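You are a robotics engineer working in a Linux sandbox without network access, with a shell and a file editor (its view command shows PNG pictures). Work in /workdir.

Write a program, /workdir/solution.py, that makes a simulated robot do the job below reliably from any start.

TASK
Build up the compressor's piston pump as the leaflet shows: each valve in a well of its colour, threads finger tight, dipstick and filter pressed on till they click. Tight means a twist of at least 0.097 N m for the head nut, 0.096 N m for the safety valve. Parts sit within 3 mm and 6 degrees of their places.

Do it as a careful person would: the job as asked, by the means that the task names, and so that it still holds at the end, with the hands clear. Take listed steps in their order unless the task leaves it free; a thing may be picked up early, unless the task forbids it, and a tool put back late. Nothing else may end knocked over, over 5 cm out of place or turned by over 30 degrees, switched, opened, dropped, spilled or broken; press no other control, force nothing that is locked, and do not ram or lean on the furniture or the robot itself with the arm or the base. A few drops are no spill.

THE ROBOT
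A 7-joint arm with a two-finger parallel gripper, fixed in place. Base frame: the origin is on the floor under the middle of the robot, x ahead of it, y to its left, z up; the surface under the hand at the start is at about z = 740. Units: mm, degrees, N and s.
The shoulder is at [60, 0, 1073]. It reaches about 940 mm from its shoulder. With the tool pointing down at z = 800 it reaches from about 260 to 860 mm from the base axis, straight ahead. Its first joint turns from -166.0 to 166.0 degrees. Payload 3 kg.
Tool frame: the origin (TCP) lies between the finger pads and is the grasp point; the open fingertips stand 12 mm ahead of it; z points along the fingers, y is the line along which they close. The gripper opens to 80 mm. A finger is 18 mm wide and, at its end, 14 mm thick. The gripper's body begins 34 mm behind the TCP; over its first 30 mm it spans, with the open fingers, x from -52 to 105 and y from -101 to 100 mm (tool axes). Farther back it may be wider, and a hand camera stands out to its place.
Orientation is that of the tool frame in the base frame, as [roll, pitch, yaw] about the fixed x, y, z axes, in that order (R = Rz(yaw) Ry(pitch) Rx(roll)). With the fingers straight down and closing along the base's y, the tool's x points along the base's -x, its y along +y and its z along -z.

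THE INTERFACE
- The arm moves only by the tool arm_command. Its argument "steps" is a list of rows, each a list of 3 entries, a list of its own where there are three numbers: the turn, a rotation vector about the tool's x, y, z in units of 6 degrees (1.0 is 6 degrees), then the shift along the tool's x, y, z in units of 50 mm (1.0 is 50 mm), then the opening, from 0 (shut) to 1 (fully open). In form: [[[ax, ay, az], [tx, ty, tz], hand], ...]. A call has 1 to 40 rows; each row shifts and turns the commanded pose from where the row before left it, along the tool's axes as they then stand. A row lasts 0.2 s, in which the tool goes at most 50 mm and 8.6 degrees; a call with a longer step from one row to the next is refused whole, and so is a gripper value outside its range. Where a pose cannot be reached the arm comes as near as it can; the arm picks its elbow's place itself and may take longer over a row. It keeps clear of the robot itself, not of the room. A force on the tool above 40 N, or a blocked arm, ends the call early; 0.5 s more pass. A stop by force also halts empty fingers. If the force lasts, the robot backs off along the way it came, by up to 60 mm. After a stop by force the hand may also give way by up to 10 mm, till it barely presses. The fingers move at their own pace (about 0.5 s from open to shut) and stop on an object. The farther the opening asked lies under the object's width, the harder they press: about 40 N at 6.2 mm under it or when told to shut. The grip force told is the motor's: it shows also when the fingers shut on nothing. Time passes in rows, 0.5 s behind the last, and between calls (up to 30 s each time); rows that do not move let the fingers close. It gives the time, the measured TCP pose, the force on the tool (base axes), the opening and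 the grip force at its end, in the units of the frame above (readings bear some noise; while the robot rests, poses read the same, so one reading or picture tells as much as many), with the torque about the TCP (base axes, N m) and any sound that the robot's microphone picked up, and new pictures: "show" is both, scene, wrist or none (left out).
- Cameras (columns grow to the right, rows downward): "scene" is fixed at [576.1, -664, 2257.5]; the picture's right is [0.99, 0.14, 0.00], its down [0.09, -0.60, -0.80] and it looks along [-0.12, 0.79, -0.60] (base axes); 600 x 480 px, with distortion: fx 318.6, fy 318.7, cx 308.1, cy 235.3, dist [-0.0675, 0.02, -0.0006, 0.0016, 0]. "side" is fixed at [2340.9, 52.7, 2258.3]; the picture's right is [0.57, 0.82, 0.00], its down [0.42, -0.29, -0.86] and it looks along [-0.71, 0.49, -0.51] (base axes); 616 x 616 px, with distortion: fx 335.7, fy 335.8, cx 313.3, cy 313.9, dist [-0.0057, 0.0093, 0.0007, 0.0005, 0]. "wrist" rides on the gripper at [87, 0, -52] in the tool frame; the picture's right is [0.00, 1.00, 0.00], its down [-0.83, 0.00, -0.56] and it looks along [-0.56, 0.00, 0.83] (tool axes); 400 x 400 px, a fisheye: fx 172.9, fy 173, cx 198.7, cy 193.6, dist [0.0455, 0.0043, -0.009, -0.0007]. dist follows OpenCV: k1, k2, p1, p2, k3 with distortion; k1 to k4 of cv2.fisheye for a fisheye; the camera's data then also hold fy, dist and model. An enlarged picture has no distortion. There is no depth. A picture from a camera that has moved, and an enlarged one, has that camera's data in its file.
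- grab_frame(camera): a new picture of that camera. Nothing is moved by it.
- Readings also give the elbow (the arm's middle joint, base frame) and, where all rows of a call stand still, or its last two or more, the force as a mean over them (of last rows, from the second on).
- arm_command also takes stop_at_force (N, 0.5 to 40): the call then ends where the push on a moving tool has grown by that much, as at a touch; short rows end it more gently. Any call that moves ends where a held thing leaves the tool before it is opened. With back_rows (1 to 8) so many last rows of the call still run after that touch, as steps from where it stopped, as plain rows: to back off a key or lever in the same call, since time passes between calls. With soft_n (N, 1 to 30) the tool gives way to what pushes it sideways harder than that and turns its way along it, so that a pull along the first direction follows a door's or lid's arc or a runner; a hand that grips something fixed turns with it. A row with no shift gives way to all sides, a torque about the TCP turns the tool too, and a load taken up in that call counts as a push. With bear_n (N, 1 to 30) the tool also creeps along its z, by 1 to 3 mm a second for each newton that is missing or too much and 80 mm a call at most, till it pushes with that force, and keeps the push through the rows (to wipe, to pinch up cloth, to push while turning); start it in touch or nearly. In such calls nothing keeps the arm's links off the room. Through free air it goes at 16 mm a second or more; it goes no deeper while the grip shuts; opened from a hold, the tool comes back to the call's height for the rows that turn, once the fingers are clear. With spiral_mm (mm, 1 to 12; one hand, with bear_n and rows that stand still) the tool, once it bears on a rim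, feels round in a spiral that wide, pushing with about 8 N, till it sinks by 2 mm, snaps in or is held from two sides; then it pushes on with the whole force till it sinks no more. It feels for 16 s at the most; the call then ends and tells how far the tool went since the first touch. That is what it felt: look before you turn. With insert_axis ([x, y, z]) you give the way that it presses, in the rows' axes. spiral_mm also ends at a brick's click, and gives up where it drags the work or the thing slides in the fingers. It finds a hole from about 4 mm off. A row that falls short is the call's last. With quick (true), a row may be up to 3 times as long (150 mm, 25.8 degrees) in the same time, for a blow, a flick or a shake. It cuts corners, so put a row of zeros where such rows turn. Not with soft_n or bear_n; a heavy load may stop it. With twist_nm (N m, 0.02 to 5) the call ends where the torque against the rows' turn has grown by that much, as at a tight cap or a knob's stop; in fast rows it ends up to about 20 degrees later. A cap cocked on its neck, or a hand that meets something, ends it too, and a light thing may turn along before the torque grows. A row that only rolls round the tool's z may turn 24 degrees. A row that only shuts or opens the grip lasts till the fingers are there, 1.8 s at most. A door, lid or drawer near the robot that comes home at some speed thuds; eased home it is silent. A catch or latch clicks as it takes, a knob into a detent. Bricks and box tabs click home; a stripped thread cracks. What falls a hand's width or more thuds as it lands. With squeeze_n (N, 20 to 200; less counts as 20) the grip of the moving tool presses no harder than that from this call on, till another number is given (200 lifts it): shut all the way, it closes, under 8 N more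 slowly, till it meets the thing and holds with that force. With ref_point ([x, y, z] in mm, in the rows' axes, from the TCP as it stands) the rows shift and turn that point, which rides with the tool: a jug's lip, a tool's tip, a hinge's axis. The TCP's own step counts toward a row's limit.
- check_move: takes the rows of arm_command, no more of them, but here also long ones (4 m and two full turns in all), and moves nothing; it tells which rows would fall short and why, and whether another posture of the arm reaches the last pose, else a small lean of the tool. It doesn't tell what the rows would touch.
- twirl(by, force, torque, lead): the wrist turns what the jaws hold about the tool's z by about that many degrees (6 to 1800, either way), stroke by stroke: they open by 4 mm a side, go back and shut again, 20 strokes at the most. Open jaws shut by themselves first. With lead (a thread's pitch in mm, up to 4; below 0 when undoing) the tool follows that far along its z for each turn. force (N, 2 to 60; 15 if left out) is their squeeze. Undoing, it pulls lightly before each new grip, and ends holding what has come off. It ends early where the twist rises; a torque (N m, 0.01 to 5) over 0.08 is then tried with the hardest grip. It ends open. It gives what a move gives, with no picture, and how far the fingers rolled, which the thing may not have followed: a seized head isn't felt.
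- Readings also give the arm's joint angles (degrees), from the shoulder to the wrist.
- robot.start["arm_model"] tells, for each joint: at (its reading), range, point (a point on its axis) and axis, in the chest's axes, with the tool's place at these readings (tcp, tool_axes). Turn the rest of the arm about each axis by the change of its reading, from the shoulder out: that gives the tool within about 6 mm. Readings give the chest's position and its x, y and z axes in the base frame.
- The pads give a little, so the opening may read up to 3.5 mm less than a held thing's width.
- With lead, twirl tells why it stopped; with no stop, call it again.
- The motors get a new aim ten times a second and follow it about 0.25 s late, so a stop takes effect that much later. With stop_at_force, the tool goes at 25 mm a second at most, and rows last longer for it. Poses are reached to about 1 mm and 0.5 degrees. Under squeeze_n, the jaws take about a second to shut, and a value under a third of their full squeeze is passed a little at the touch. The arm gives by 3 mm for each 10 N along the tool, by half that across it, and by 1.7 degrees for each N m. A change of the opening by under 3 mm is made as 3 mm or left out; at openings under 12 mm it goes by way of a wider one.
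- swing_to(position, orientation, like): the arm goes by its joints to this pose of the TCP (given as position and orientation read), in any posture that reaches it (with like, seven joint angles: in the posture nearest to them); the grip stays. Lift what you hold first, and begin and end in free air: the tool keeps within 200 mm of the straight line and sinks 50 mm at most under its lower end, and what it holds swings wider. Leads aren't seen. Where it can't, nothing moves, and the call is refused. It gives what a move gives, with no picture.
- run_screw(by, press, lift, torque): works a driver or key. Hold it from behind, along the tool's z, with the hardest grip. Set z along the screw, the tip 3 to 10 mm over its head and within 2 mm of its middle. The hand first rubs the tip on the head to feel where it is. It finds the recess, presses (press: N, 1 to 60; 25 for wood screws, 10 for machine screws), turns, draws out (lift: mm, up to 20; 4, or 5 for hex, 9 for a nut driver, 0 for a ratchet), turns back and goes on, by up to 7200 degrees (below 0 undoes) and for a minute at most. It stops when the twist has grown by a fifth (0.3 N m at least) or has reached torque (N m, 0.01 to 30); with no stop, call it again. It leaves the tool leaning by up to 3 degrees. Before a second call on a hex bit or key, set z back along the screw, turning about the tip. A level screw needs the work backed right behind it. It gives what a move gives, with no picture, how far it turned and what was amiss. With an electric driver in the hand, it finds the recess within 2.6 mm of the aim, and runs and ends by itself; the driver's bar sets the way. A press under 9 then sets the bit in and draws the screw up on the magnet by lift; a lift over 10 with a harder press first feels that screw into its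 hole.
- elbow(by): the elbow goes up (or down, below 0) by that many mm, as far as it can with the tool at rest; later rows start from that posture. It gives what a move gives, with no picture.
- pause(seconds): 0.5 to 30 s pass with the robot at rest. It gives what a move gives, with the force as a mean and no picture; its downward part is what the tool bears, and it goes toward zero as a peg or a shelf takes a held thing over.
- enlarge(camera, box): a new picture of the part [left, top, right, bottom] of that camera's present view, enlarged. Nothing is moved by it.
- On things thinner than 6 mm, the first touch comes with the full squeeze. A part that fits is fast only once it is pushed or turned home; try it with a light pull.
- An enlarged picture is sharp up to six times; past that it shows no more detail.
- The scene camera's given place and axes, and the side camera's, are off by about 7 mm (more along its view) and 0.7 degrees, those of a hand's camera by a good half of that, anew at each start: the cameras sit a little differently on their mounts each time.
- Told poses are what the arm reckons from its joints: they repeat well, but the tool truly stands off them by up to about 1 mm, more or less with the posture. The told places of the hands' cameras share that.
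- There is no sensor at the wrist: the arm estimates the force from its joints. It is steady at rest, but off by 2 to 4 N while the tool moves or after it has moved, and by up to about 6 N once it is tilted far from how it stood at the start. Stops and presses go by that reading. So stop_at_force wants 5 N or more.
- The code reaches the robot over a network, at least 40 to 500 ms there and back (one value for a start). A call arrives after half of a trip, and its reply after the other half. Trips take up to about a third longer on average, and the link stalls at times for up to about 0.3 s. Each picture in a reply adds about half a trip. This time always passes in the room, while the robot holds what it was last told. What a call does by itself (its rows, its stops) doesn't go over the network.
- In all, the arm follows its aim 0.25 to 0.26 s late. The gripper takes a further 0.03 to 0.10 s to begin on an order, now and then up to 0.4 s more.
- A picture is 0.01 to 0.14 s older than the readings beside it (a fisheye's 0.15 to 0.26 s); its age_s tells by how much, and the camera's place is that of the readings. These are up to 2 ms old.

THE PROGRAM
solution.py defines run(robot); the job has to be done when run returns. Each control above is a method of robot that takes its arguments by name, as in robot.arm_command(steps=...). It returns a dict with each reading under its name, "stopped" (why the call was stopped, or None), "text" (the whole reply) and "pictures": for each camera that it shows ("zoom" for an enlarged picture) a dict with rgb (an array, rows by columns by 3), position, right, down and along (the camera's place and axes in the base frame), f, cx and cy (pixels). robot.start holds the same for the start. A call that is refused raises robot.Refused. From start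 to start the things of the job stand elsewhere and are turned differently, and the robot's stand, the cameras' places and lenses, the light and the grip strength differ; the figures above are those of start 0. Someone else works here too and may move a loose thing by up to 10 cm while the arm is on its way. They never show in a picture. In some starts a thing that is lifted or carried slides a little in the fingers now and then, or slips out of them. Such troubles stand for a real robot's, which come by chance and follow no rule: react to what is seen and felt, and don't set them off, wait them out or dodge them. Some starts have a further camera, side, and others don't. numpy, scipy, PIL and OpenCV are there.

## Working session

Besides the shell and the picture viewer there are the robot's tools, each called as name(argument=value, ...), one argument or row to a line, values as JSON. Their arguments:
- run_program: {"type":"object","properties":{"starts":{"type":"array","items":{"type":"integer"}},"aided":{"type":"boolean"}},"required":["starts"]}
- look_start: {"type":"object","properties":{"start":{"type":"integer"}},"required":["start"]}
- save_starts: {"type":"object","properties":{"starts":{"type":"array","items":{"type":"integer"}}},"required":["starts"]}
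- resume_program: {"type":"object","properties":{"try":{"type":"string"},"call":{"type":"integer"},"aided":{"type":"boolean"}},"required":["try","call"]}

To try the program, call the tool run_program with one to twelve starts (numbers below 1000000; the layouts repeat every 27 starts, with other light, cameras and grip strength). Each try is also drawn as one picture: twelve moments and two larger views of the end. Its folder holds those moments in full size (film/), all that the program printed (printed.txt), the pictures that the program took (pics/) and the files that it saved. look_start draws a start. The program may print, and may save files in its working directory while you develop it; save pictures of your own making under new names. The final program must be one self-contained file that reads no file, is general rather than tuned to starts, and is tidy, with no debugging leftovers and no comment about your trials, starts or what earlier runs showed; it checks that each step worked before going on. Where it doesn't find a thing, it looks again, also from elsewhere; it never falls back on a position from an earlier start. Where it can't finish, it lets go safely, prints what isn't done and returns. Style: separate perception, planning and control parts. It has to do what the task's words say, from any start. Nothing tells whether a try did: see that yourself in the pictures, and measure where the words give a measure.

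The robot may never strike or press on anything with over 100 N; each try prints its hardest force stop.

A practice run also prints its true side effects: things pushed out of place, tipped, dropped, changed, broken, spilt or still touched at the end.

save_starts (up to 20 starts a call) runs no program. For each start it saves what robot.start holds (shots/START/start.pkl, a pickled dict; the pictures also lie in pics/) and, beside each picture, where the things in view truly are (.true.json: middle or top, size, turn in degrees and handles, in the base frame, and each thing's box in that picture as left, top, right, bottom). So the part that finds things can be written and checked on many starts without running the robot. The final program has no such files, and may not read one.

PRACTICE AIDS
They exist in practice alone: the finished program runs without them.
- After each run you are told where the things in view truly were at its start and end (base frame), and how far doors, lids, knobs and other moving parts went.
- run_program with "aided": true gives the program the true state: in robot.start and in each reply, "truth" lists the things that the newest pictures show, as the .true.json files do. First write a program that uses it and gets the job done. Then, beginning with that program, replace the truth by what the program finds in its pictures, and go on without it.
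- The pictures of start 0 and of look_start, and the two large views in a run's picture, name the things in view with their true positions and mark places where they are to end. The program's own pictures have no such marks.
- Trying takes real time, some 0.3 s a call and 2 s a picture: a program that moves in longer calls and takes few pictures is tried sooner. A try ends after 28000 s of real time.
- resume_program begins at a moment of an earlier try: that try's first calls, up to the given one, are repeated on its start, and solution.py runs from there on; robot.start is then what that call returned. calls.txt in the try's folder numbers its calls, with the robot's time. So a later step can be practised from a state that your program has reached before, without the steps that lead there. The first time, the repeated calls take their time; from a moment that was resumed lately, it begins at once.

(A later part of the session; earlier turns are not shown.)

```bash
cd /workdir; wc -l src/*.py; cat dev/build.sh; cat dev/xa.py; ls runs | tail -20
```

```text
   101 src/a_geometry.py
   181 src/b_shapes.py
   111 src/c_models.py
   127 src/c_q_kinds.py
   211 src/d_perception.py
   113 src/d_spot.py
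   188 src/d_z_scene.py
   589 src/e_planning.py
   213 src/f_control.py
   226 src/g_scout.py
   219 src/h_hand.py
   190 src/i_job.py
  2469 total
#!/bin/bash
# build.sh [extra files]: dev build of solution.py
cd /workdir; cat src/*.py "$@" dev/wrapper.py > solution.py; python -c "import ast;ast.parse(open('/workdir/solution.py').read())"


def run(robot):
    robot.start.setdefault('arm_model',{'at': [67.57, -7.33, 0.05, 114.39, -0.01, 72.97, 67.59], 'range': [[-164.0, 164.0], [-99.0, 99.0], [-164.0, 164.0], [6.0, 174.0], [-164.0, 164.0], [-33.0, 179.0], [-209.0, 119.0]], 'point': [[60.0, 0.0, 0.0], [60.0, 0.0, 0.0], [44.6, -37.3, 313.4], [75.8, 38.4, 323.9], [224.8, 400.2, 290.2], [224.8, 400.2, 290.2], [258.3, 481.5, 183.2]], 'axis': [[0.0, 0.0, 1.0], [-0.9244, 0.3815, 0.0], [-0.0487, -0.118, 0.9918], [-0.9247, 0.3808, -0.0001], [0.364, 0.884, -0.2933], [-0.9247, 0.3807, -0.0002], [0.0001, -0.0004, -1.0]], 'slides': [False, False, False, False, False, False, False], 'tcp': [258.3, 481.5, 83.2], 'tool_axes': [[-1.0, -0.0006, -0.0001], [-0.0006, 1.0, -0.0004], [0.0001, -0.0004, -1.0]]}); ROWS=[[[0.0, 0.0, 0.0], [0.20592474282350945, -0.0003013626399872397, -0.18285057124598547], 0.0], [[-2.426720595882986e-15, 7.50257166897118e-16, 2.630016509692592e-16], [0.20592474282351111, -0.0003013626399872422, -0.18285057124598697], 0.0], [[-0.1665397069412325, -0.3908278165929717, -1.3327835168583702], [0.05376081238241216, -0.027147693978782913, 0.06058970824681751], 0.0], [[-0.11542215489598766, -0.4087486342189819, -1.3332400068438581], [0.05950347727762014, -0.020264127096208576, 0.05785357661128075], 0.0], [[-0.0624654494575618, -0.4200196860254357, -1.3336679878062687], [0.06420026183173785, -0.012296374705200659, 0.055004186492144704], 0.0], [[-0.008529032195424457, -0.42446613154131724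, -1.334067105111667], [0.06765844052339764, -0.003422831410544518, 0.052047618897447044], 0.0], [[0.04551328685931837, -0.42202334816305265, -1.3344370276067161], [0.06971753812777993, 0.006145121402781045, 0.048990175976041536], 0.0], [[0.09878733268557537, -0.4127377207659589, -1.3347774479876444], [0.09671616957954969, 0.044766563574885135, -0.004805499922563793], 0.0], [[0.1504325340154027, -0.3967656722627471, -1.3350880831428957], [0.09371800091804179, 0.0647183549489121, -0.02098483782478284], 0.0], [[0.1996156394984574, -0.3743709568336229, -1.3353686744690396], [0.08171004696408131, 0.07393732351036376, -0.021279484617937175], 0.0], [[0.24554396836648903, -0.3459202640440506, -1.3356189881595186], [0.06897045198805914, 0.08032478074417769, -0.019803739153989315], 0.0], [[0.2874779907493216, -0.3118772076687659, -1.3358388154658671], [0.0563302783059326, 0.08410440933214222, -0.016646036630551028], 0.0], [[0.3247430438668636, -0.2727947973935494, -1.336027972931059], [0.04445330787089364, 0.08573268653100721, -0.011966860217989865], 0.0], [[0.3567400042128727, -0.22930651433086102, -1.3361863025946714], [0.03377237098112381, 0.08582119412284994, -0.0059927312207885795], 0.0], [[0.3829547523370054, -0.18211613214760736, -1.3363136721696056], [0.02445690952688778, 0.08504302854299592, 0.0009928548829440912], 0.0], [[0.4029662856701584, -0.1319864442783871, -1.3364099751901521], [0.01567509989913954, 0.08467959297166444, 0.0065756132992043905], 0.0], [[0.4164533557438876, -0.07972707393218735, -1.3364751311311711], [0.007070342732009433, 0.08449734097359847, 0.011045586183576216], 0.0], [[0.42319952882102263, -0.026181557176365264, -1.3365090854982506], [-0.003290627694183546, 0.08469587267385859, 0.010682504538204607], 0.0], [[0.42309659305388186, 0.027786099882853455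, -1.3365118098887576], [-0.015078859300690955, 0.0837998734161096, 0.0069673667515735395], 0.0], [[0.4161462604733388, 0.08130518105218515, -1.3364833020236218], [-0.02535650897243859, 0.0814073706635907, 0.0062433335710302355], 0.0], [[0.4024601380283708, 0.13351212369838875, -1.3364235857499092], [-0.03336351796498219, 0.07886108976071096, 0.010315847269249579], 0.0], [[0.38225796817452, 0.1835642711356056, -1.3363327110141057], [-0.04098791274610686, 0.07648536752772178, 0.01550200904760568], 0.0], [[0.3558641657796329, 0.23065330044738008, -1.3362107538061798], [-0.04835206356665262, 0.07483213650651815, 0.022651871991678955], 0.0], [[0.32370270400562023, 0.2740181172327207, -1.3360578160744927], [-0.05673594852382948, 0.07283948271148828, 0.028858716314976798], 0.0], [[0.28629042696871426, 0.31295701664206593, -1.3358740256116617], [-0.06614445575819472, 0.06987220207605425, 0.03380814369112445], 0.0], [[0.24422889102094789, 0.34683892092193697, -1.3356595359115258], [-0.0763143255101772, 0.06530383876861863, 0.03725575560045004], 0.0], [[0.19819485908778237, 0.37511351737170623, -1.3354145259974273], [-0.08673270037074386, 0.05860888518475552, 0.039021179548079224], 0.0], [[0.14892959331462022, 0.3973201369483494, -1.3351392002219464], [-0.09668356111849997, 0.04945036177396348, 0.0389950600991986], 0.0], [[0.09722711001353125, 0.41309523251536945, -1.3348337880385037], [-0.10480418869230473, 0.03692694372657367, 0.03577026596860429], 0.0], [[0.04392157728202654, 0.422178336665535, -1.3344985437449266], [-0.11042450273573469, 0.02224066870377623, 0.030879585330580234], 0.0], [[-0.010125950561940563, 0.4244164018673933, -1.3341337461995366], [-0.11333033735646866, 0.006394050212839424, 0.025270950044386314], 0.0], [[-0.06404125663606974, 0.4197664500782863, -1.3337396985098782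], [-0.11262477571639908, -0.010338907229968055, 0.01828275600827632], 0.0], [[-0.1169509302047075, 0.4082964845916564, -1.3333167276947766], [-0.10757787640791987, -0.027135514738079788, 0.009699642076812313], 0.0], [[-0.16799636260997386, 0.39018464338344283, -1.3328651843198753], [-0.09453192884827426, -0.04332270017873172, -0.003645404169309506], 0.0], [[0.0, 0.0, 0.0], [-0.03856912476542186, 9.099563837131538e-18, 0.03472779592381383], 0.0], [[0.0, 0.0, 0.0], [-0.15055438643074312, 2.0983083986697778e-16, -0.16720758573241368], 0.0], [[0.0, 0.0, 0.0], [-0.15055438643074312, 2.0983083986697778e-16, -0.16720758573241368], 0.0], [[0.0, 0.0, 0.0], [-0.15055438643074312, 2.0983083986697778e-16, -0.16720758573241368], 0.0], [[0.0, 0.0, 0.0], [-0.15055438643074312, 2.0983083986697778e-16, -0.16720758573241368], 0.0], [[0.0, 0.0, 0.0], [0.0, 0.0, 0.0], 0.0]]
    for k,v in {'stopped': None, 'text': '', 'clock': 374.9, 'position': [281.6, 370.4, 771.1], 'orientation': [-179.9, -48.4, 120.6], 'ft_force': [-1.4, -0.6, -2.4], 'mean force': [-1.44, -0.55, -2.26], 'ft_torque': [0.29, 0.14, -0.04], 'opening': 3.0, 'finger_force': 42.3, 'joint angles': [45.7, 24.1, 1.7, 143.1, 94.8, 45.3, 17.1], 'elbow': [200.9, 147.9, 1328.0], "joints allow a turn about the tool's z of": [100.0, -220.0], 'chest position': [-0.1, 0.1, 1073.2], 'chest axes': [[1.0, 0.0, 0.0], [0.0, 1.0, 0.0], [0.0, 0.0, 1.0]], 'truth': 0, 'pictures': 0}.items(): robot.start.setdefault(k,v)
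    arm=Arm(robot); arm.opening_aim=0; way=[arm.pose]
    def say(t): print(t,arm.pose.p,round(180-arm.pose.tilt),arm.reply['joint angles'],arm.force,arm.opening,arm.reply['stopped'])
    for a,t,_ in ROWS: way.append(way[-1]@Pose(np.array(t)*50,turn(np.array(a)*6)))
    print('can follow',arm.can_follow(way[1:]),arm.can_follow(way[1:12]),'smooth',arm.kinematics.is_smooth(way),arm.kinematics.is_smooth(way[:8]))
    print(arm.send(ROWS)); say('stuck')

    def attempt(t,f):
        try: f(); say(t); return True
        except Trouble as e: print(t,'failed',e); return False
    attempt('up',lambda:arm.follow([arm.aim.shifted(250*Z)],rest=2)); arm.aim=arm.pose
    def swing(goal,**k):
        o=Rotation.from_matrix(goal.R@turn((0.01,0.01,0))).as_euler('xyz',degrees=True); arm.call(robot.swing_to,position=goal.p.tolist(),orientation=o.tolist(),**k); arm.aim=arm.pose
    for name,goal in (('same',arm.pose.shifted(250*Z)),('easy',polar_pose(bearing(arm.pose.p-SHOULDER),520,1085,45)),('down',Pose(arm.pose.p+250*Z,turn(swing_(arm.pose.R[:,2],-Z))@arm.pose.R))):
        print(name,robot.check_move(steps=rows_through(arm.aim,[goal],0,4000,400))['text'][:300])
    if attempt('swing any',lambda:swing(polar_pose(bearing(arm.pose.p-SHOULDER),520,1085,45))): attempt('swing like',lambda:arm.swing_by(bearing(arm.pose.p-SHOULDER)))
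    else:
        attempt('elbow',lambda:arm.call(robot.elbow,by=300)); arm.aim=arm.pose
        attempt('rise',arm.rise)
    attempt('there',lambda:arm.travel(way[-1].shifted(45*Z))); print(arm.kinematics.posture(arm.pose))
swing_=swing
045_start39
045_start43
045_start45
045_start46
045_start56
045_start69
046_start33
046_start34
046_start35
046_start37
046_start41
046_start44
046_start47
046_start48
046_start49
046_start50
046_start52
046_start57
047_start50
048_start50
```

```bash
cd /workdir; cat src/f_control.py
```

```text
# ======================================================================================
# Control
# ======================================================================================

ROLL = 23.0  # the most that the hand rolls about its fingers in one row
FELL_SHORT = "it fell short"


class Trouble(Exception):
    """A step did not go as planned."""


class Lost(Trouble):
    """A part is not where it was thought to be."""


class Missing(Lost):
    """The hand came for a part in vain."""


class Unfinished(Exception):
    """The job cannot be taken any further."""


class OutOfReach(Trouble):
    """The arm cannot get to a pose."""


def rows_through(start, poses, opening, step=40.0, degrees=8.0):
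    """The rows of arm_command that take the tool straight from one pose to the next."""
    rows = []
    for goal in poses:
        rotation = turn_vector(start.R.T @ goal.R)
        count = max(1, int(np.ceil(max(np.linalg.norm(goal.p - start.p) / step,
                                       np.linalg.norm(rotation) / degrees))))
        for k in range(count):
            shift = (start.R @ turn(rotation * k / count)).T @ (goal.p - start.p) / count
            rows.append([(rotation / count / 6).tolist(), (shift / 50).tolist(),
                         float(opening / FULL_OPENING)])
        start = goal
    return rows


class Arm:
    """Moves the tool and the fingers, and keeps the latest readings."""

    def __init__(self, robot):
        self.robot, self.kinematics = robot, Kinematics(robot.start)
        self.sounds = ""
        self.read(robot.start)
        self.aim = self.pose
        self.opening_aim = FULL_OPENING

    def read(self, reply):
        self.reply = reply
        axes = Rotation.from_euler("xyz", reply["orientation"], degrees=True).as_matrix()
        self.pose = Pose(reply["position"], axes)
        self.opening = reply["opening"]
        self.force = np.array(reply["ft_force"])
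        self.sounds += str(reply.get("heard") or "")

    def call(self, control, **arguments):
        """Runs a control that moves the arm. Returns why it was stopped, or None."""
        try:
            self.read(control(**arguments))
        except self.robot.Refused as refusal:
            self.aim = self.pose
            raise OutOfReach(f"a move was refused: {refusal}") from None
        stopped = self.reply["stopped"] or (FELL_SHORT if "out of reach" in self.reply["text"] else None)
        if stopped:
            self.aim = self.pose
            if "left the tool" in stopped:
                raise Lost("it slipped out of the fingers")
        return stopped

    def send(self, rows, **options):
        for first in range(0, len(rows), 40):
            stopped = self.call(self.robot.arm_command, steps=rows[first:first + 40], show="none", **options)
            if stopped:
                return stopped
        return None

    def follow(self, poses, step=40.0, degrees=8.0, rest=0, **options):
        """Goes through these poses. Returns why it was stopped, or None."""
        start, self.aim = self.aim, poses[-1]
        poses = [*poses] + [poses[-1]] * rest
        return self.send(rows_through(start, poses, self.opening_aim, step, degrees), **options)

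    def move(self, *poses, **options):
        """Goes through these poses in free air."""
        stopped = self.follow(poses, rest=2, **options)
        miss, twist = np.linalg.norm(self.pose.p - self.aim.p), self.pose.angle_to(self.aim)
        if miss > 2.5 or twist > 1.5:
            self.aim = self.pose
        if stopped or miss > 12 or twist > 5:
            raise Trouble(f"the arm did not get through: {stopped or FELL_SHORT}")

    def can_follow(self, poses):
        """Whether the robot finds all of these poses in reach, one after the other."""
        poses = poses[::-(1 + len(poses) // 40)][::-1]
        rows = rows_through(self.aim, poses, self.opening_aim, np.inf, np.inf)
        return "fall short" not in self.robot.check_move(steps=rows)["text"]

    def ascent(self, tool):
        return self.kinematics.ascent(tool, self.kinematics.posture(tool)) or self.kinematics.ascent(tool)

    def rise(self):
        """Goes up to where the arm may swing; by its joints if it cannot go straight."""
        if self.pose.p[2] < ALOFT - 20:
            way = self.ascent(self.aim) or [self.aim.shifted((ALOFT - self.aim.p[2]) * Z)]
            stopped = self.follow(way[:2], rest=2)
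            self.aim = self.pose
            if stopped == FELL_SHORT and self.pose.p[2] < ALOFT - 70:
                self.swing_by(bearing(self.pose.p - SHOULDER))
        if self.pose.p[2] < ALOFT - 70:
            raise Trouble("the arm did not get up")

    def swing_by(self, angle):
        """Swings to an easy pose at this bearing."""
        via = polar_pose(angle, 520, ALOFT + 50, EASY_TWIST)
        self.swing_to(via, self.kinematics.posture(via))

    def swing_to(self, goal, angles):
        axes = goal.R @ turn((0.01, 0.01, 0))  # roll and yaw are not defined at a pitch of just 90
        orientation = Rotation.from_matrix(axes).as_euler("xyz", degrees=True)
        stopped = self.call(self.robot.swing_to, position=goal.p.tolist(),
                            orientation=orientation.tolist(), like=angles.tolist())
        self.aim = self.pose
        if stopped:
            raise Trouble(f"the arm did not get through: {stopped}")

    def travel(self, goal):
        """Goes up, across and down again, and arrives with the elbow up."""
        way = self.ascent(goal)
        if way is None:
            raise OutOfReach("a pose is out of reach")
        clear, above, angles = way
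        self.rise()
        try:
            self.swing_to(above, angles)
        except OutOfReach:
            for angle in np.linspace(bearing(self.pose.p - SHOULDER), angles[0], 4):
                self.swing_by(angle)
            self.swing_to(above, angles)
        if np.linalg.norm(goal.p - above.p) > 1:
            self.move(clear, goal)

    def lag(self, pose):
        """What has to be added to an aim for the tool to be there, if it now has this pose."""
        return np.r_[self.aim.p - pose.p, turn_vector(self.aim.R @ pose.R.T)]

    def set_opening(self, width, squeeze=200):
        self.opening_aim = min(width, FULL_OPENING)
        self.follow([self.aim], rest=2, squeeze_n=squeeze)

    def stroke(self, end, angle, opening):
        """Shuts the fingers, rolls by an angle to a pose, opens them and rolls back."""
        start, self.aim, self.opening_aim = self.aim, Pose(end.p, self.aim.R), opening
        halfway = end @ Pose.level((0, 0, 0), -angle / 2)
        rows = rows_through(start, [start, halfway, end, end], 0, degrees=ROLL)
        rows += rows_through(end, [end, halfway, self.aim, self.aim], opening, degrees=ROLL)
        stopped = self.send(rows)
        if stopped:
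            raise Trouble(f"a stroke did not get through: {stopped}")

    @property
    def has_heard_a_click(self):
        return "snap" in self.sounds or "click" in self.sounds

    def holds(self, width):
        return self.opening_aim == 0 and abs(self.opening - width + 0.5) < 4


def offset(pose, lag):
    return Pose(pose.p + lag[:3], turn(lag[3:]) @ pose.R)


class Eye:
    """Takes pictures with the hand camera."""

    def __init__(self, robot, arm):
        self.robot, self.arm = robot, arm
        self.lens = robot.start["pictures"]["wrist"]
        self.told_mounts = [arm.pose.inverse() @ self.told_pose(self.lens)]
        self.mount = self.told_mounts[0]

    @staticmethod
    def told_pose(data):
        axes = np.array([data["right"], data["down"], data["along"]]).T
        return Pose(data["position"], Rotation.from_matrix(axes).as_matrix())

    def look(self, points, margin=6.0):
        """An enlarged picture of these points, with a margin in pixels of the plain picture."""
        rays = (self.arm.pose @ self.mount).inverse() @ np.atleast_2d(points)
        angle = np.arctan2(np.linalg.norm(rays[:, :2], axis=1), rays[:, 2])
        angle = angle * (1 + sum(k * angle ** (2 * n + 2) for n, k in enumerate(self.lens["dist"])))
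        centre = np.array([self.lens["cx"], self.lens["cy"]])
        pixels = np.clip(self.lens["f"] * angle[:, None] * unit(rays[:, :2]), -140, 140) + centre
        half = np.clip(np.ptp(pixels, axis=0).max() / 2 + margin, 28, 110)
        middle = np.clip((pixels.min(0) + pixels.max(0)) / 2, centre - 150 + half, centre + 150 - half)
        return self.zoom(np.r_[middle - half, middle + half])

    def zoom(self, box):
        data = self.robot.enlarge(camera="wrist", box=[float(b) for b in box])["pictures"]["zoom"]
        told = self.told_pose(data)
        if len(self.told_mounts) < 12:
            self.told_mounts.append(self.arm.pose.inverse() @ told)
        axes = Rotation.from_matrix([mount.R for mount in self.told_mounts]).mean().as_matrix()
        told_mount = Pose(np.mean([mount.p for mount in self.told_mounts], axis=0), axes)
        opening = self.arm.opening if self.arm.opening < FULL_OPENING - 1 else FULL_OPENING - 0.1
        return Picture(data, told @ told_mount.inverse(), self.mount, opening)
```

```bash
cd /workdir; cat src/h_hand.py
```

```text
class Hand:
    """Takes parts, and lays, presses or screws them into their seats."""

    TRIES = [(0, 0), (0, 0), (0.7, 0), (-0.7, 0), (0, 0.7), (0, -0.7)]
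    PITCH = 1.25
    HARDEST_PUSH = 32.0
    FINGER_TIGHT = 45.0  # the squeeze with which threads are turned

    def __init__(self, arm, eye, scene, planner):
        self.arm, self.eye, self.scene, self.planner = arm, eye, scene, planner
        self.part = self.grasp = self.held = None
        self.goal = None  # the pose that the hand has last gone for

    def take(self, part, plan, squeeze):
        """Looks at a part from close by, grips it and lifts it."""
        arm, grasp = self.arm, plan.grasp
        part.pose, self.grasp = plan.source, grasp
        self.goal = grasp.at(part)
        arm.rise()
        arm.opening_aim = min(grasp.opening, FULL_OPENING)
        arm.travel(self.goal.shifted(48 * Z))
        picture = self.eye.look(part.corners(), 12)
        pose, agreement = part.measure([picture], 4, 6, self.scene.bodies(part))
        if agreement < 0.42:
            raise Missing("it is not where it was")
        part.pose = pose
        tool = grasp.at(part)
        if part.check_ends([picture]) or self.planner.rate(tool, grasp.opening, part, least=0.3) is None:
            raise Trouble("it has to be taken another way")
        self.reach_for(offset(tool, 0.7 * arm.lag(picture.tool)))
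        arm.set_opening(0, squeeze)
        self.part, self.held = part, grasp.hold(part)
        if not arm.holds(grasp.width):
            raise Missing("the fingers did not get it")
        self.scene.replace(UNSEEN)
        arm.move(arm.aim.shifted(12 * Z), step=6)
        self.look_at_held(1.0)

    def reach_for(self, aim):
        """Brings the open fingers down round a part, and notes what they meet on the way."""
        arm = self.arm
        is_thin = self.grasp.floor == 0  # the fingertips then feel their way to what it lies on
        if arm.follow([aim.shifted(35 * Z), aim.shifted(3 * is_thin * Z)], step=4, rest=2, stop_at_force=10):
            if arm.pose.p[2] > aim.p[2] + 2.5:
                tips = arm.pose @ dots([0], np.array([-1, 1]) * (arm.opening / 2 + 7), FINGERTIP)
                self.scene.fixtures += [Body(UNSEEN, Pose(tip)) for tip in tips]
                raise Lost("something is in the way of the fingers")
        elif is_thin:
            arm.follow([aim.shifted(-5 * Z)], step=0.5, rest=1, stop_at_force=6)
            arm.follow([arm.aim.shifted(-1.2 * Z)], rest=1)

    def carry(self, target):
        """Takes the held part, at a moderate pace, to somewhere over a pose."""
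        goal = target @ self.held.inverse()
        way = self.planner.carrying(self.arm.aim, goal, self.part, self.held, self.grasp.width)
        if way and self.arm.can_follow(way[1:]):
            self.arm.move(*way[1:], step=20, degrees=8.5)
        else:
            self.arm.travel(goal.shifted(45 * Z))

    def look_at_held(self, reach):
        """Measures how the part sits between the fingers. Returns the tool's pose."""
        part, others = self.part, self.scene.bodies(self.part)
        if not self.arm.holds(self.grasp.width):
            raise Lost("it slipped out of the fingers")
        picture = self.eye.look(Body(part.shape, self.arm.pose @ self.held).corners(), 8)
        turns = (0, 30) if part.kind.period == 60 else (0,)
        guesses = [Body(part.shape, picture.tool @ self.held @ Pose.level((0, 0, 0), spin)) for spin in turns]
        for reach in (reach, 2.5, 5):
            spread = np.array([min(3 * reach, 10), 0.5, min(5 * reach, 14), 1, 5 * reach, 1])
            pose, agreement = max((locate(guess, [picture], spread, others, picture.tool) for guess in guesses),
                                  key=lambda fit: fit[1])
            if agreement > 0.5:
                self.held = picture.tool.inverse() @ pose
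                return picture.tool
        raise Trouble("it cannot be made out between the fingers")

    def look_at_host(self):
        """How far the pump's top layer shows to be off its known place, with the arm as it stands."""
        host = [self.scene.pump, *[part for part in self.scene.fitted if part.kind.period == 360]][-1]
        top = self.scene.pump.pose @ dots((-66, 66), (-28, 28), host.pose.p[2] - self.scene.pump.pose.p[2] + 20)
        picture = self.eye.look(top, 4)
        others = [*self.scene.bodies(self.part), Body(self.part.shape, picture.tool @ self.held)]
        others.remove(host)
        pose, agreement = refine(host, [picture], (1, 1, 1, 0, 0, 0.5), others)
        tag('host', off=pose.p - host.pose.p, agreement=agreement)
        return (pose.p - host.pose.p) * (1, 1, 0) * (agreement > 0.6 and apart(pose.p, host.pose.p) < 2.5)

    def line_up(self, target, entry):
        """Brings the held part just over its entry. Returns the aim that takes it to the target."""
        lags = []
        for height, reach in ((10, 1.0), (4, 0.4)):
            aim = offset(target @ self.held.inverse(), np.mean(lags or [np.zeros(6)], axis=0))
            self.arm.follow([aim.shifted((entry + height) * Z)], step=5, rest=2, stop_at_force=12)
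            lags.append(self.arm.lag(self.look_at_held(reach)))
        return offset(target @ self.held.inverse(), np.mean(lags, axis=0))

    def height_over(self, target):
        return (self.arm.pose @ self.held).p[2] - target.p[2]

    def insert(self, step, target):
        """Lowers the held part into its seat, and tries again a little aside where it catches."""
        arm, entry, rest = self.arm, step.entry, step.rest
        self.goal = target.shifted(rest * Z) @ self.held.inverse()
        self.carry(target.shifted((entry + 10) * Z))
        if entry < 15:
            target = target.shifted(self.look_at_host())
        for x, y in self.TRIES:
            aim = self.line_up(target.shifted((x, y, 0)), entry)
            if not self.planner.rate(target.shifted(rest * Z) @ self.held.inverse(), self.grasp.width, self.part, -1.5):
                raise Trouble("it has slid too far in the fingers")
            arm.sounds = ""
            if not arm.follow([aim.shifted(max(rest, entry - 4) * Z)], step=1, rest=1, stop_at_force=8):
                arm.follow([aim.shifted(rest * Z)], step=2.5 if entry > 20 else 1, rest=2,
                           stop_at_force=14 if step.finish == "press" else 8)
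            self.look_at_held(0.6)
            if self.height_over(target) < rest + step.sinks and apart((arm.pose @ self.held).p, target.p) < 2.5:
                return
            arm.move(arm.aim.shifted((entry + 30 - self.height_over(target)) * Z), step=8)
        raise Trouble("it does not go into its seat")

    def open(self, width, squeeze=200):
        self.part = None
        self.arm.set_opening(width, squeeze)

    def let_go(self, gap):
        self.open(self.grasp.width + 2 * gap)
        self.arm.move(self.arm.aim.shifted(55 * Z), step=12)

    def set_down(self, target):
        """Brings the held part to a pose on the bench, or just over it, and lets go."""
        tool = target @ self.held.inverse()
        self.carry(target)
        self.arm.follow([tool.shifted(6 * Z)], step=5, rest=1, stop_at_force=10)
        self.arm.follow([tool], step=2, rest=2, stop_at_force=8)
        self.part.pose = target
        self.let_go(5.5)

    def nudge(self, nudge):
        """Moves a part along with the fingers together."""
        arm, self.goal = self.arm, nudge.tool
        arm.rise()
        self.open(2)
        arm.travel(nudge.tool.shifted(25 * Z))
        arm.follow([nudge.tool.shifted(-8 * nudge.bears * Z)], step=1.5, rest=1, stop_at_force=6)
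        if nudge.bears:
            arm.follow([arm.aim.shifted(-3.5 * Z)], step=1, rest=1)
        arm.follow([arm.aim.shifted(nudge.shift)], step=3, rest=1, stop_at_force=25 if nudge.bears else 14)
        self.scene.replace(UNSEEN)
        arm.move(arm.aim.shifted(3 * Z - 3 * unit(nudge.shift)), arm.aim.shifted(30 * Z), step=10)

    def press(self, target):
        """Pushes the held part down ever harder till it clicks."""
        arm, start = self.arm, self.arm.aim
        for depth in np.arange(1.5, 26, 1.5):
            if arm.has_heard_a_click or arm.force[2] > self.HARDEST_PUSH:
                break
            if arm.follow([start.shifted(-depth * Z)]):
                break
        arm.follow([Pose(np.r_[start.p[:2], arm.pose.p[2]], start.R)], step=5, rest=2)
        tag('press', clicked=arm.has_heard_a_click, depth=depth)
        if not arm.has_heard_a_click:
            self.look_at_held(1.0)
            if self.height_over(target) > 0.8:
                raise Trouble("it does not click home")

    def screw(self, step, target, height):
        """Turns a part down its thread from this height, stroke by stroke, and then tightens it."""
        arm, wide = self.arm, step.fitting[0].width + 2 * step.gap
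        first, span = self.planner.stroke(step, target) or (None, 0)
        if first is None:
            raise OutOfReach("there is no room to turn it")
        is_poised = self.part is not None and arm.aim.angle_to(first) < 6
        lag = arm.lag(arm.pose) * (1, 1, 0, 1, 1, 0) * is_poised

        def at(angle, turned):
            lift = max(0.0, height - SCREW_LIFT - self.PITCH * turned / 360)
            return offset(first.nudged([0, 0, -lift, 0, 0, angle]), lag)

        if is_poised:
            pivot = Pose(target.p)
            arm.follow([pivot @ Pose.level(-0.4 * k * Z, -20 * k) @ pivot.inverse() @ arm.aim
                        for k in (1, 2, 3)], rest=1)
            self.open(wide, self.FINGER_TIGHT)
            arm.move(at(0, 0), degrees=ROLL)
        else:
            if self.part:
                self.let_go(step.gap)
            arm.rise()
            self.open(wide, self.FINGER_TIGHT)
            arm.travel(at(0, 0).shifted(25 * Z))
            arm.follow([at(0, 0)], step=4, rest=2, stop_at_force=10)
        for turned in range(span, int(360 * step.turns * height / step.rest) + 1, span):
            arm.stroke(at(span, turned), span, wide)
        twists = [0.0]
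        while min(twists[-2:]) < step.twist and len(twists) < 20:
            twists.append(self.tighten([at(angle, np.inf) for angle in range(0, 61, 15)], step))
            tag('tight', twist=twists[-1])
        arm.move(arm.aim.shifted(55 * Z), step=12)
        if min(twists[-2:]) < step.twist:
            raise Trouble("it does not get tight")

    def tighten(self, poses, step):
        """Rolls the shut fingers through these poses. Returns the twist that the hexagon bore, in N m.

        A hexagon that stays behind forces the jaws apart, and its corners then have a known lever.
        """
        arm, width, widths, grips = self.arm, step.fitting[0].width, [], []
        arm.opening_aim = 0
        for pose in poses:
            arm.follow([pose], degrees=ROLL, rest=2)
            widths.append(arm.opening)
            grips.append(arm.reply["finger_force"])
        arm.set_opening(width + 2 * step.gap, self.FINGER_TIGHT)
        arm.move(poses[0], degrees=ROLL)
        lever = 0.7 * width / np.sqrt(3)
        return lever * min(grips[1:]) / 1000 if np.ptp(widths[1:]) > 0.06 * width else 0.0
```

```bash
cd /workdir; cat src/i_job.py; cat src/g_scout.py
```

```text
# ======================================================================================
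# The job
# ======================================================================================

class Job:
    """Goes through the leaflet's steps, and checks each before the next."""

    ROUNDS = 30

    def __init__(self, robot):
        self.scene, self.arm = Scene(), Arm(robot)
        self.eye, self.planner = Eye(robot, self.arm), Planner(self.arm.kinematics, self.scene)
        self.scout = Scout(self.arm, self.eye, self.scene, self.planner)
        self.hand = Hand(self.arm, self.eye, self.scene, self.planner)
        self.steps = leaflet_steps()
        self.part = None  # the part that is being worked on
        self.missed = None  # the kinds that have to be searched for, and where to begin

    def run(self):
        self.scout.find_pump()
        self.scout.search(BENCH_KINDS)
        for part, step in self.planner.awkward(self.steps):
            self.persist(step, functools.partial(self.clear_out, part, part.middle))
        valve_steps = [step for step in self.steps if step.kind.shape is VALVE]
        while self.steps:
            for step in valve_steps if self.steps[0].kind is MINT_KIND else ():
                self.review(step)
            self.persist(self.steps[0], self.fit)
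            self.steps.pop(0)

    def review(self, step):
        """Checks a part once more before it is covered, and fits it anew if it has left its seat."""
        part = min(self.scene.fitted, key=lambda part: np.linalg.norm(part.pose.p - self.seat_of(step).p))
        self.scene.fitted.remove(part)
        self.scene.loose.append(part)
        self.steps.insert(0, step)
        self.persist(step, self.fit)
        self.steps.pop(0)

    def persist(self, step, action):
        """Repeats an action for a step till it says that it is done, and mends what goes wrong."""
        self.planner.letdowns.clear()
        for _ in range(self.ROUNDS):
            self.hand.goal = None
            try:
                if self.hand.part:
                    self.put_down(step)
                elif self.missed:
                    self.scout.search(*self.missed, self.levels(step))
                    self.missed = None
                elif action(step):
                    return
            except Trouble as trouble:
                print(f"The {step.kind.name}: {trouble}.")
                if self.hand.goal and type(trouble) is not Lost:
                    self.planner.letdowns.append(self.hand.goal)
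                if isinstance(trouble, Missing):
                    self.scout.misses.append(self.part)
                if isinstance(trouble, Lost) and self.part in self.scene.loose:
                    self.lose()
        raise Unfinished(f"the {step.kind.name} could not be fitted")

    def lose(self):
        """Gives up the present part's place, and has it searched for where it was last."""
        arm, hand = self.arm, self.hand
        self.scene.forget(self.part)
        self.missed = ([self.part.kind], arm.pose.p if hand.part else self.part.middle)
        if arm.opening_aim == 0:
            hand.open(max(hand.grasp.width, arm.opening) + 6)

    def seat_of(self, step):
        return self.scene.pump.pose @ Pose(step.seat)

    def levels(self, step):
        """The heights on the pump at which a step's part may come to lie."""
        tops = [part.pose.p[2] + 2 * part.shape.solids[0].half[2]
                for part in self.scene.fitted if part.kind.period == 360]
        deck = self.scene.pump.pose.p[2]
        levels = [self.seat_of(step).p[2] + step.kind.shape.low[2] + 3, max([deck, *tops]),
                  deck + STUD_TOP, deck + SHELF, deck + OIL_HOLE[2]]
        return [level for k, level in enumerate(levels) if all(abs(level - other) > 8 for other in levels[:k])]

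    def clear_out(self, part, place, step):
        """Moves a part from its place to a better one while the pump is still low, if that can be done."""
        plan = part in self.scene.loose and apart(part.middle, place) < 10 and self.planner.moving(part, step)
        if plan:
            self.part = part
            self.hand.take(part, plan, step.squeeze)
        return not plan

    def put_down(self, step):
        hand, part = self.hand, self.hand.part
        target = self.planner.placing(part, hand.held, hand.grasp.opening, step, self.seat_of(step))
        if target is None:
            raise Unfinished(f"there is no place to put the {part.kind.name} down")
        hand.set_down(target)
        if rests_so(part.kind, target, self.scene.level):
            part.pose = target.shifted((self.scene.level - part.bottom) * Z)
        else:
            self.lose()

    def fit(self, step):
        """Takes a step's part a stage further. Returns whether it then sits as it should."""
        hand, seat = self.hand, self.seat_of(step)
        if not self.scene.of_kind(step.kind):
            self.scene.strayed.add(step.kind)
            self.scout.search([step.kind])
        parts = sorted(self.scene.of_kind(step.kind), key=lambda part: abs(radius_of(part.pose.p) - 550))
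        if not parts:
            raise Unfinished(f"no {step.kind.name} was found")
        self.part = min(parts, key=lambda part: step.height_in(seat, part.pose))
        height = step.height_in(seat, self.part.pose)
        if step.finish == "screw" and height < step.rest + 2:
            self.screw(step, seat, min(height, step.rest))
        elif step.finish != "lay" or height > SEATED:
            self.part, plan = self.choose(parts, step, seat)
            if plan is None:
                self.draw_clear()
                return False
            hand.take(self.part, plan, step.squeeze)
            if plan.target is None:
                return False
            self.seat(step, plan.target)
        if not self.scout.inspect(self.part, step, seat) and step.finish == "lay":
            raise Lost("it cannot be made out in its place")
        if step.height_in(seat, self.part.pose) > SEATED:
            raise Trouble("it does not sit in its place")
        self.scene.loose.remove(self.part)
        self.scene.fitted.append(self.part)
        return True

    def choose(self, parts, step, seat):
        """One of these parts and a plan for it, if possible one that takes it straight to its seat."""
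        for planning in (functools.partial(self.planner.fitting, seat=seat), self.planner.moving):
            for part in parts:
                plan = planning(part, step)
                if plan:
                    return part, plan
        return parts[0], None

    def draw_clear(self):
        nudge = self.planner.nudging(self.part)
        if nudge is None:
            self.planner.letdowns.clear()
            self.scene.replace(UNSEEN)
            raise Missing("the hand cannot get at it")
        self.hand.nudge(nudge)
        self.planner.letdowns.append(nudge.tool)
        self.part.pose = self.part.pose.shifted(0.7 * nudge.shift)
        self.lose()

    def seat(self, step, target):
        """Brings the held part into its seat, finishes it as its step says, and lets go."""
        self.hand.insert(step, target)
        self.part.pose = target
        if step.finish == "screw":
            self.screw(step, target, step.rest)
            return
        if step.finish == "press":
            self.hand.press(target)
        self.hand.let_go(step.gap)

    def screw(self, step, target, height):
        self.part.pose = target
        try:
            self.hand.screw(step, target, height)
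        except Trouble as trouble:
            self.hand.open(step.fitting[0].width + 2 * step.gap)
            is_there = self.scout.look_round_seat(self.part, step)
            raise (Trouble if is_there else Lost)(str(trouble)) from None

    def stand_down(self):
        """Puts down what the hand may hold, and leaves it high over the bench."""
        for action in (lambda: self.hand.part and self.put_down(self.steps[0]), self.arm.rise):
            try:
                action()
            except (Trouble, Unfinished) as trouble:
                print(f"While standing down: {trouble}.")


def run(robot):
    job = Job(robot)
    try:
        job.run()
    except (Trouble, Unfinished) as trouble:
        print(f"Stopped: {trouble}.")
        print("Not done:", ", ".join(step.kind.name for step in job.steps))
    job.stand_down()


class Scout:
    """Takes the hand camera where it has to look, and keeps the scene up to date."""

    WIDE = (99, 90, 299, 290)
    FINGERS = (105, 170, 295, 340)
    ROUND_THE_PUMP = [(-390, -110), (-390, 130), (-130, 150), (-130, -140),
                      (130, -140), (130, 150), (390, 130), (390, -110)]
    FARTHER_OUT = [(600, 0), (260, 0), (0, 120), (0, -120), (-260, 0), (-600, 0)]
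    SURE, LIKELY, POSSIBLE = 0.45, 0.35, 0.25  # how well a thing has to fit its pictures

    def __init__(self, arm, eye, scene, planner):
        self.arm, self.eye, self.scene, self.planner = arm, eye, scene, planner
        self.doubts = []  # things that were made out but poorly, each with how well it fitted
        self.misses = []  # things that were not there when the hand came for them

    def view(self, picture):
        return View(picture, self.scene.colour, self.scene.level)

    def go_to(self, tool):
        """Takes the open hand to a pose. Returns whether it got there."""
        self.arm.rise()
        if self.arm.opening_aim < FULL_OPENING:
            self.arm.set_opening(FULL_OPENING)
        try:
            self.arm.travel(tool)
        except OutOfReach:
            return False
        return True

    def overlook(self, target, twist=0.0):
        """A wide picture of the bench round a point, or None where the arm cannot get one."""
        spot = polar_pose(bearing(target - SHOULDER), np.clip(radius_of(target), 400, 850), self.scene.level)
        tool = self.planner.viewpoint(spot.p, self.eye.mount, twist)
        return self.eye.zoom(self.WIDE) if tool and self.go_to(tool) else None

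    def close_pictures(self, thing, margin):
        return [self.eye.look(thing.corners(), margin)
                for tool in self.planner.closeups(thing) if self.go_to(tool)]

    def find_pump(self):
        """Finds the pump, and with it the bench's height and how the camera sits on the hand."""
        middle = bearing(self.arm.pose.p - SHOULDER) / 2
        pictures = []
        for angle in sorted(range(-60, 121, 30), key=lambda angle: abs(angle - middle)):
            target = polar_pose(angle, 550, 0).p
            for least in (0.4, 0.6):
                picture = self.overlook(target)
                if picture is None:
                    break
                if least < 0.5:
                    self.eye.mount = rough_mount(self.eye.zoom(self.FINGERS))[0]
                    picture.camera = picture.tool @ self.eye.mount
                pictures.append(picture)
                self.scene.colour = bench_colour(pictures)
                likeness, pose = best_of(self.view(picture).spot(PUMP_KIND.looks[0], self.scene.level))
                if pose is None or likeness < least:
                    break
                target = pose.p
            else:
                fits = [locate(Body(PUMP, guess), [picture], (12, 12, 3, 0, 0, 5), slack=2.5)
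                        for guess in alike(pose, 180)]
                fits.sort(key=lambda fit: -fit[1])
                if any(self.measure_pump(pose) for pose, agreement in fits if agreement > 0.4):
                    return
        raise Trouble("the pump was not found")

    def measure_pump(self, pose):
        """Looks at the pump from four sides. Returns whether it is there and faces that way."""
        fingers = [self.eye.look(self.arm.pose @ (dots((-9, 9), (40 * side, 54 * side), 3) + z * Z), 4)
                   for side in (1, -1) for z in [np.array([[-9], [9], [9], [-9]])]]
        outline = pose @ np.vstack([dots((-70, 70), (-30, 30), 0), dots((-70, 70), (-30, 30), 50), OIL_HOLE])
        pictures = [self.eye.look(outline)
                    for azimuth in bearing(pose.p - SHOULDER) + np.array([-50, 20, 90, 160])
                    if self.go_to(Pose(pose.p + 175 * Z + 35 * heading(azimuth), fingers_down(azimuth)))]
        if len(pictures) < 2:
            return False
        pose = locate(Body(PUMP, pose), pictures, (4, 4, 5, 0, 0, 2))[0]
        mount, pose, agreement = calibrate(self.eye.mount, pose, fingers, pictures)
        reversed_agreement = refine(Body(PUMP, alike(pose, 180)[1]), pictures, (1, 1, 1, 0, 0, 1))[1]
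        tag('pumpag', ag=agreement[:len(pictures)].mean(), rev=reversed_agreement)
        if agreement[:len(pictures)].mean() < max(0.5, reversed_agreement):
            return False
        self.eye.mount, self.scene.level = mount, pose.p[2] - DECK_HEIGHT
        self.scene.pump = Body(PUMP, pose)
        self.scene.fixtures.append(self.scene.pump)
        return True

    def is_new(self, thing, eye):
        """Whether a thing is lacking, and is not a known one seen again."""
        scene = self.scene
        return (scene.lacks(thing.kind) and not scene.knows(thing, eye)
                and not scene.covers(thing.middle[None] + 2.5 * Z, eye)[0])

    def looks_of(self, kind):
        return kind.looks if kind in self.scene.strayed or kind is LEAFLET_KIND else kind.looks[:1]

    def sightings(self, view, kinds, level):
        """What seems to show of these kinds at a level, the likeliest first."""
        scene, eye = self.scene, view.picture.camera.p

        def is_open(look, points):
            gaps = [body.distance(points * (1, 1, 0) + level * Z) for body in (scene.pump, *scene.fitted)]
            is_borne = level == scene.level or np.min(gaps, axis=0) < look.size / 2 + 5
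            return is_borne & (apart(points, SHOULDER) < 1150) & ~scene.covers(points + 3 * Z, eye)
        found = [(likeness, Thing(kind.shape, pose, kind)) for kind in kinds for look in self.looks_of(kind)
                 for likeness, pose in view.spot(look, level, kind.count + 2, functools.partial(is_open, look))
                 if likeness > (0.55 if kind in scene.strayed else 0.72)]
        return sorted(found, key=lambda pair: -pair[0])

    def examine(self, target, twist, levels):
        """Looks at these levels round a point for the things whose places are not known."""
        scene, picture = self.scene, self.overlook(target, twist)
        if picture is None:
            return
        view, eye, strays, tried = self.view(picture), picture.camera.p, [], []
        scene.map_bench(view)
        for level in levels:
            kinds = [kind for kind in BENCH_KINDS
                     if scene.lacks(kind) and (level == scene.level or kind in scene.strayed)]
            for likeness, thing in self.sightings(view, kinds, level):
                kind, middle = thing.kind, thing.middle
                if not self.is_new(thing, eye) or any(
                        other.kind is kind and np.linalg.norm(other.middle - middle) < 10 for other in tried):
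                    continue
                if kind is LEAFLET_KIND:
                    behind = scene.pump.pose.inverse() @ thing.pose
                    if likeness > 0.87 and behind.p[1] > 100 and abs(behind.yaw) < 20:
                        scene.add(thing)
                    continue
                tried.append(thing)
                zoom = self.view(self.eye.look(thing.corners(), 14))
                fit, thing = make_out(kind, self.looks_of(kind), [zoom], level, middle, scene)
                tag('confirm', kind=kind.name, wide=likeness, fit=fit, at=middle, level=level)
                if kind in scene.strayed and fit > 0.6 * self.POSSIBLE:
                    strays.append((fit, thing, level))
                else:
                    self.take_in(fit, thing, view)
        for fit, thing, level in sorted(strays, key=lambda stray: -stray[0])[:3]:
            if self.is_new(thing, eye):
                self.take_in(*self.study(fit, thing, level), view)

    def study(self, fit, thing, level):
        """Makes a thing out anew from close by, where the arm can get there."""
        kind, pictures = thing.kind, self.close_pictures(thing, 30)
        if pictures:
            views = [self.view(picture) for picture in pictures]
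            fit, thing = make_out(kind, kind.looks, views, level, thing.middle, self.scene)
            if thing:
                thing.check_ends(pictures)
        return fit, thing

    def look_into_wells(self, kind):
        """Looks whether a valve has dropped into one of the empty wells."""
        scene = self.scene
        plate = next((part for part in scene.fitted if part.kind is PLATE_KIND), None)
        if plate is None or kind.shape is not VALVE:
            return
        pictures = self.close_pictures(Body(Shape([block(62, 48, 4, 20)]), plate.pose), 4)
        for well in (plate.pose @ (x, y, 13) for x, y in WELLS if pictures):
            if scene.lacks(kind) and not scene.covers(well[None], well + Z)[0]:
                self.take_in(*make_out_tumbled(kind, pictures, well, scene), None)

    def take_in(self, fit, thing, view):
        """Adds a thing that shows in a view to the scene or to the doubts, as well as it fits."""
        if thing is None:
            return
        fit -= 0.1 * sum(miss.kind is thing.kind and np.linalg.norm(miss.middle - thing.middle) < 5
                         for miss in self.misses)
        if fit > (self.LIKELY if thing.kind in self.scene.strayed else self.SURE):
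            self.accept(thing, view)
        elif fit > self.POSSIBLE:
            self.doubts.append((fit, thing, view))

    def accept(self, thing, view):
        scene = self.scene
        scene.add(thing)
        if thing.kind is SAFETY_KIND and thing.pose.tilt < 10 and abs(thing.bottom - scene.level - 31) < 8:
            scene.replace(BLOCK, block_under(thing, view, scene.level))

    def search(self, kinds, near=None, levels=()):
        """Looks till nothing of these kinds lacks: near a point, at these levels on the pump, and all over.

        What is still lacking then is taken to be the likeliest of the things that were in doubt.
        """
        scene, self.doubts = self.scene, []
        bench, pump = [scene.level], scene.pump.pose
        spots = [pump @ (x, y, 0) for x, y in self.ROUND_THE_PUMP]
        looks = []
        if near is not None:
            spots.sort(key=lambda spot: apart(spot, near))
            looks = [(self.examine, near, twist, bench) for twist in (0, 135)]
            place = 0 if apart(near, pump.p) < 70 else 2
            looks[place:place] = [(self.examine, pump.p, twist, levels) for twist in (0, 135)]
            looks.append((self.look_into_wells, kinds[0]))
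        farther = [pump @ (x, y, 0) for x, y in self.FARTHER_OUT]
        looks += [(self.examine, spot, 0, bench) for spot in spots + farther]
        looks += [(self.examine, spot, 135, bench) for spot in spots]
        for look, *arguments in looks:
            if any(map(scene.lacks, kinds)):
                look(*arguments)
        for _, thing, view in sorted(self.doubts, key=lambda doubt: -doubt[0]):
            if self.is_new(thing, thing.middle + 3 * Z) and not scene.displaced_by(thing):
                self.accept(thing, view)

    def inspect(self, part, step, seat):
        """Measures where a part that was let go in its seat has come to sit. Returns whether it could."""
        picture = self.eye.look(part.corners(), 10)
        pose, agreement = locate(part, [picture], (1, 1, 4, 2, 2, step.spin), self.scene.bodies(part))
        tag('inspect', off=np.r_[(seat.inverse() @ pose).p, pose.tilt], agreement=agreement)
        return agreement > 0.5 and step.height_in(seat, pose) <= SEATED or self.look_round_seat(part, step)

    def look_round_seat(self, part, step):
        """Measures from two sides a part that is in its seat or caught over it. Returns whether it could."""
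        pictures, others = self.close_pictures(part, 16), self.scene.bodies(part)
        guesses = [(0, 2), *[(height, 15) for height in np.arange(3, step.entry + 3, 8)]]
        fits = [locate(Body(part.shape, part.pose.shifted(height * Z)), pictures,
                       (2, 2, 6, tilt, tilt, step.spin), others) for height, tilt in guesses]
        agreement, pose = best_of((agreement, pose) for pose, agreement in fits
                                  if agreement > 0.5 and pose.p[2] > part.pose.p[2] - 3)
        tag('inspect', off=np.r_[(part.pose.inverse() @ (pose or part.pose)).p, (pose or part.pose).tilt], agreement=agreement or 0)
        if pose:
            part.pose = pose
            part.check_ends(pictures)
        return pose is not None
```

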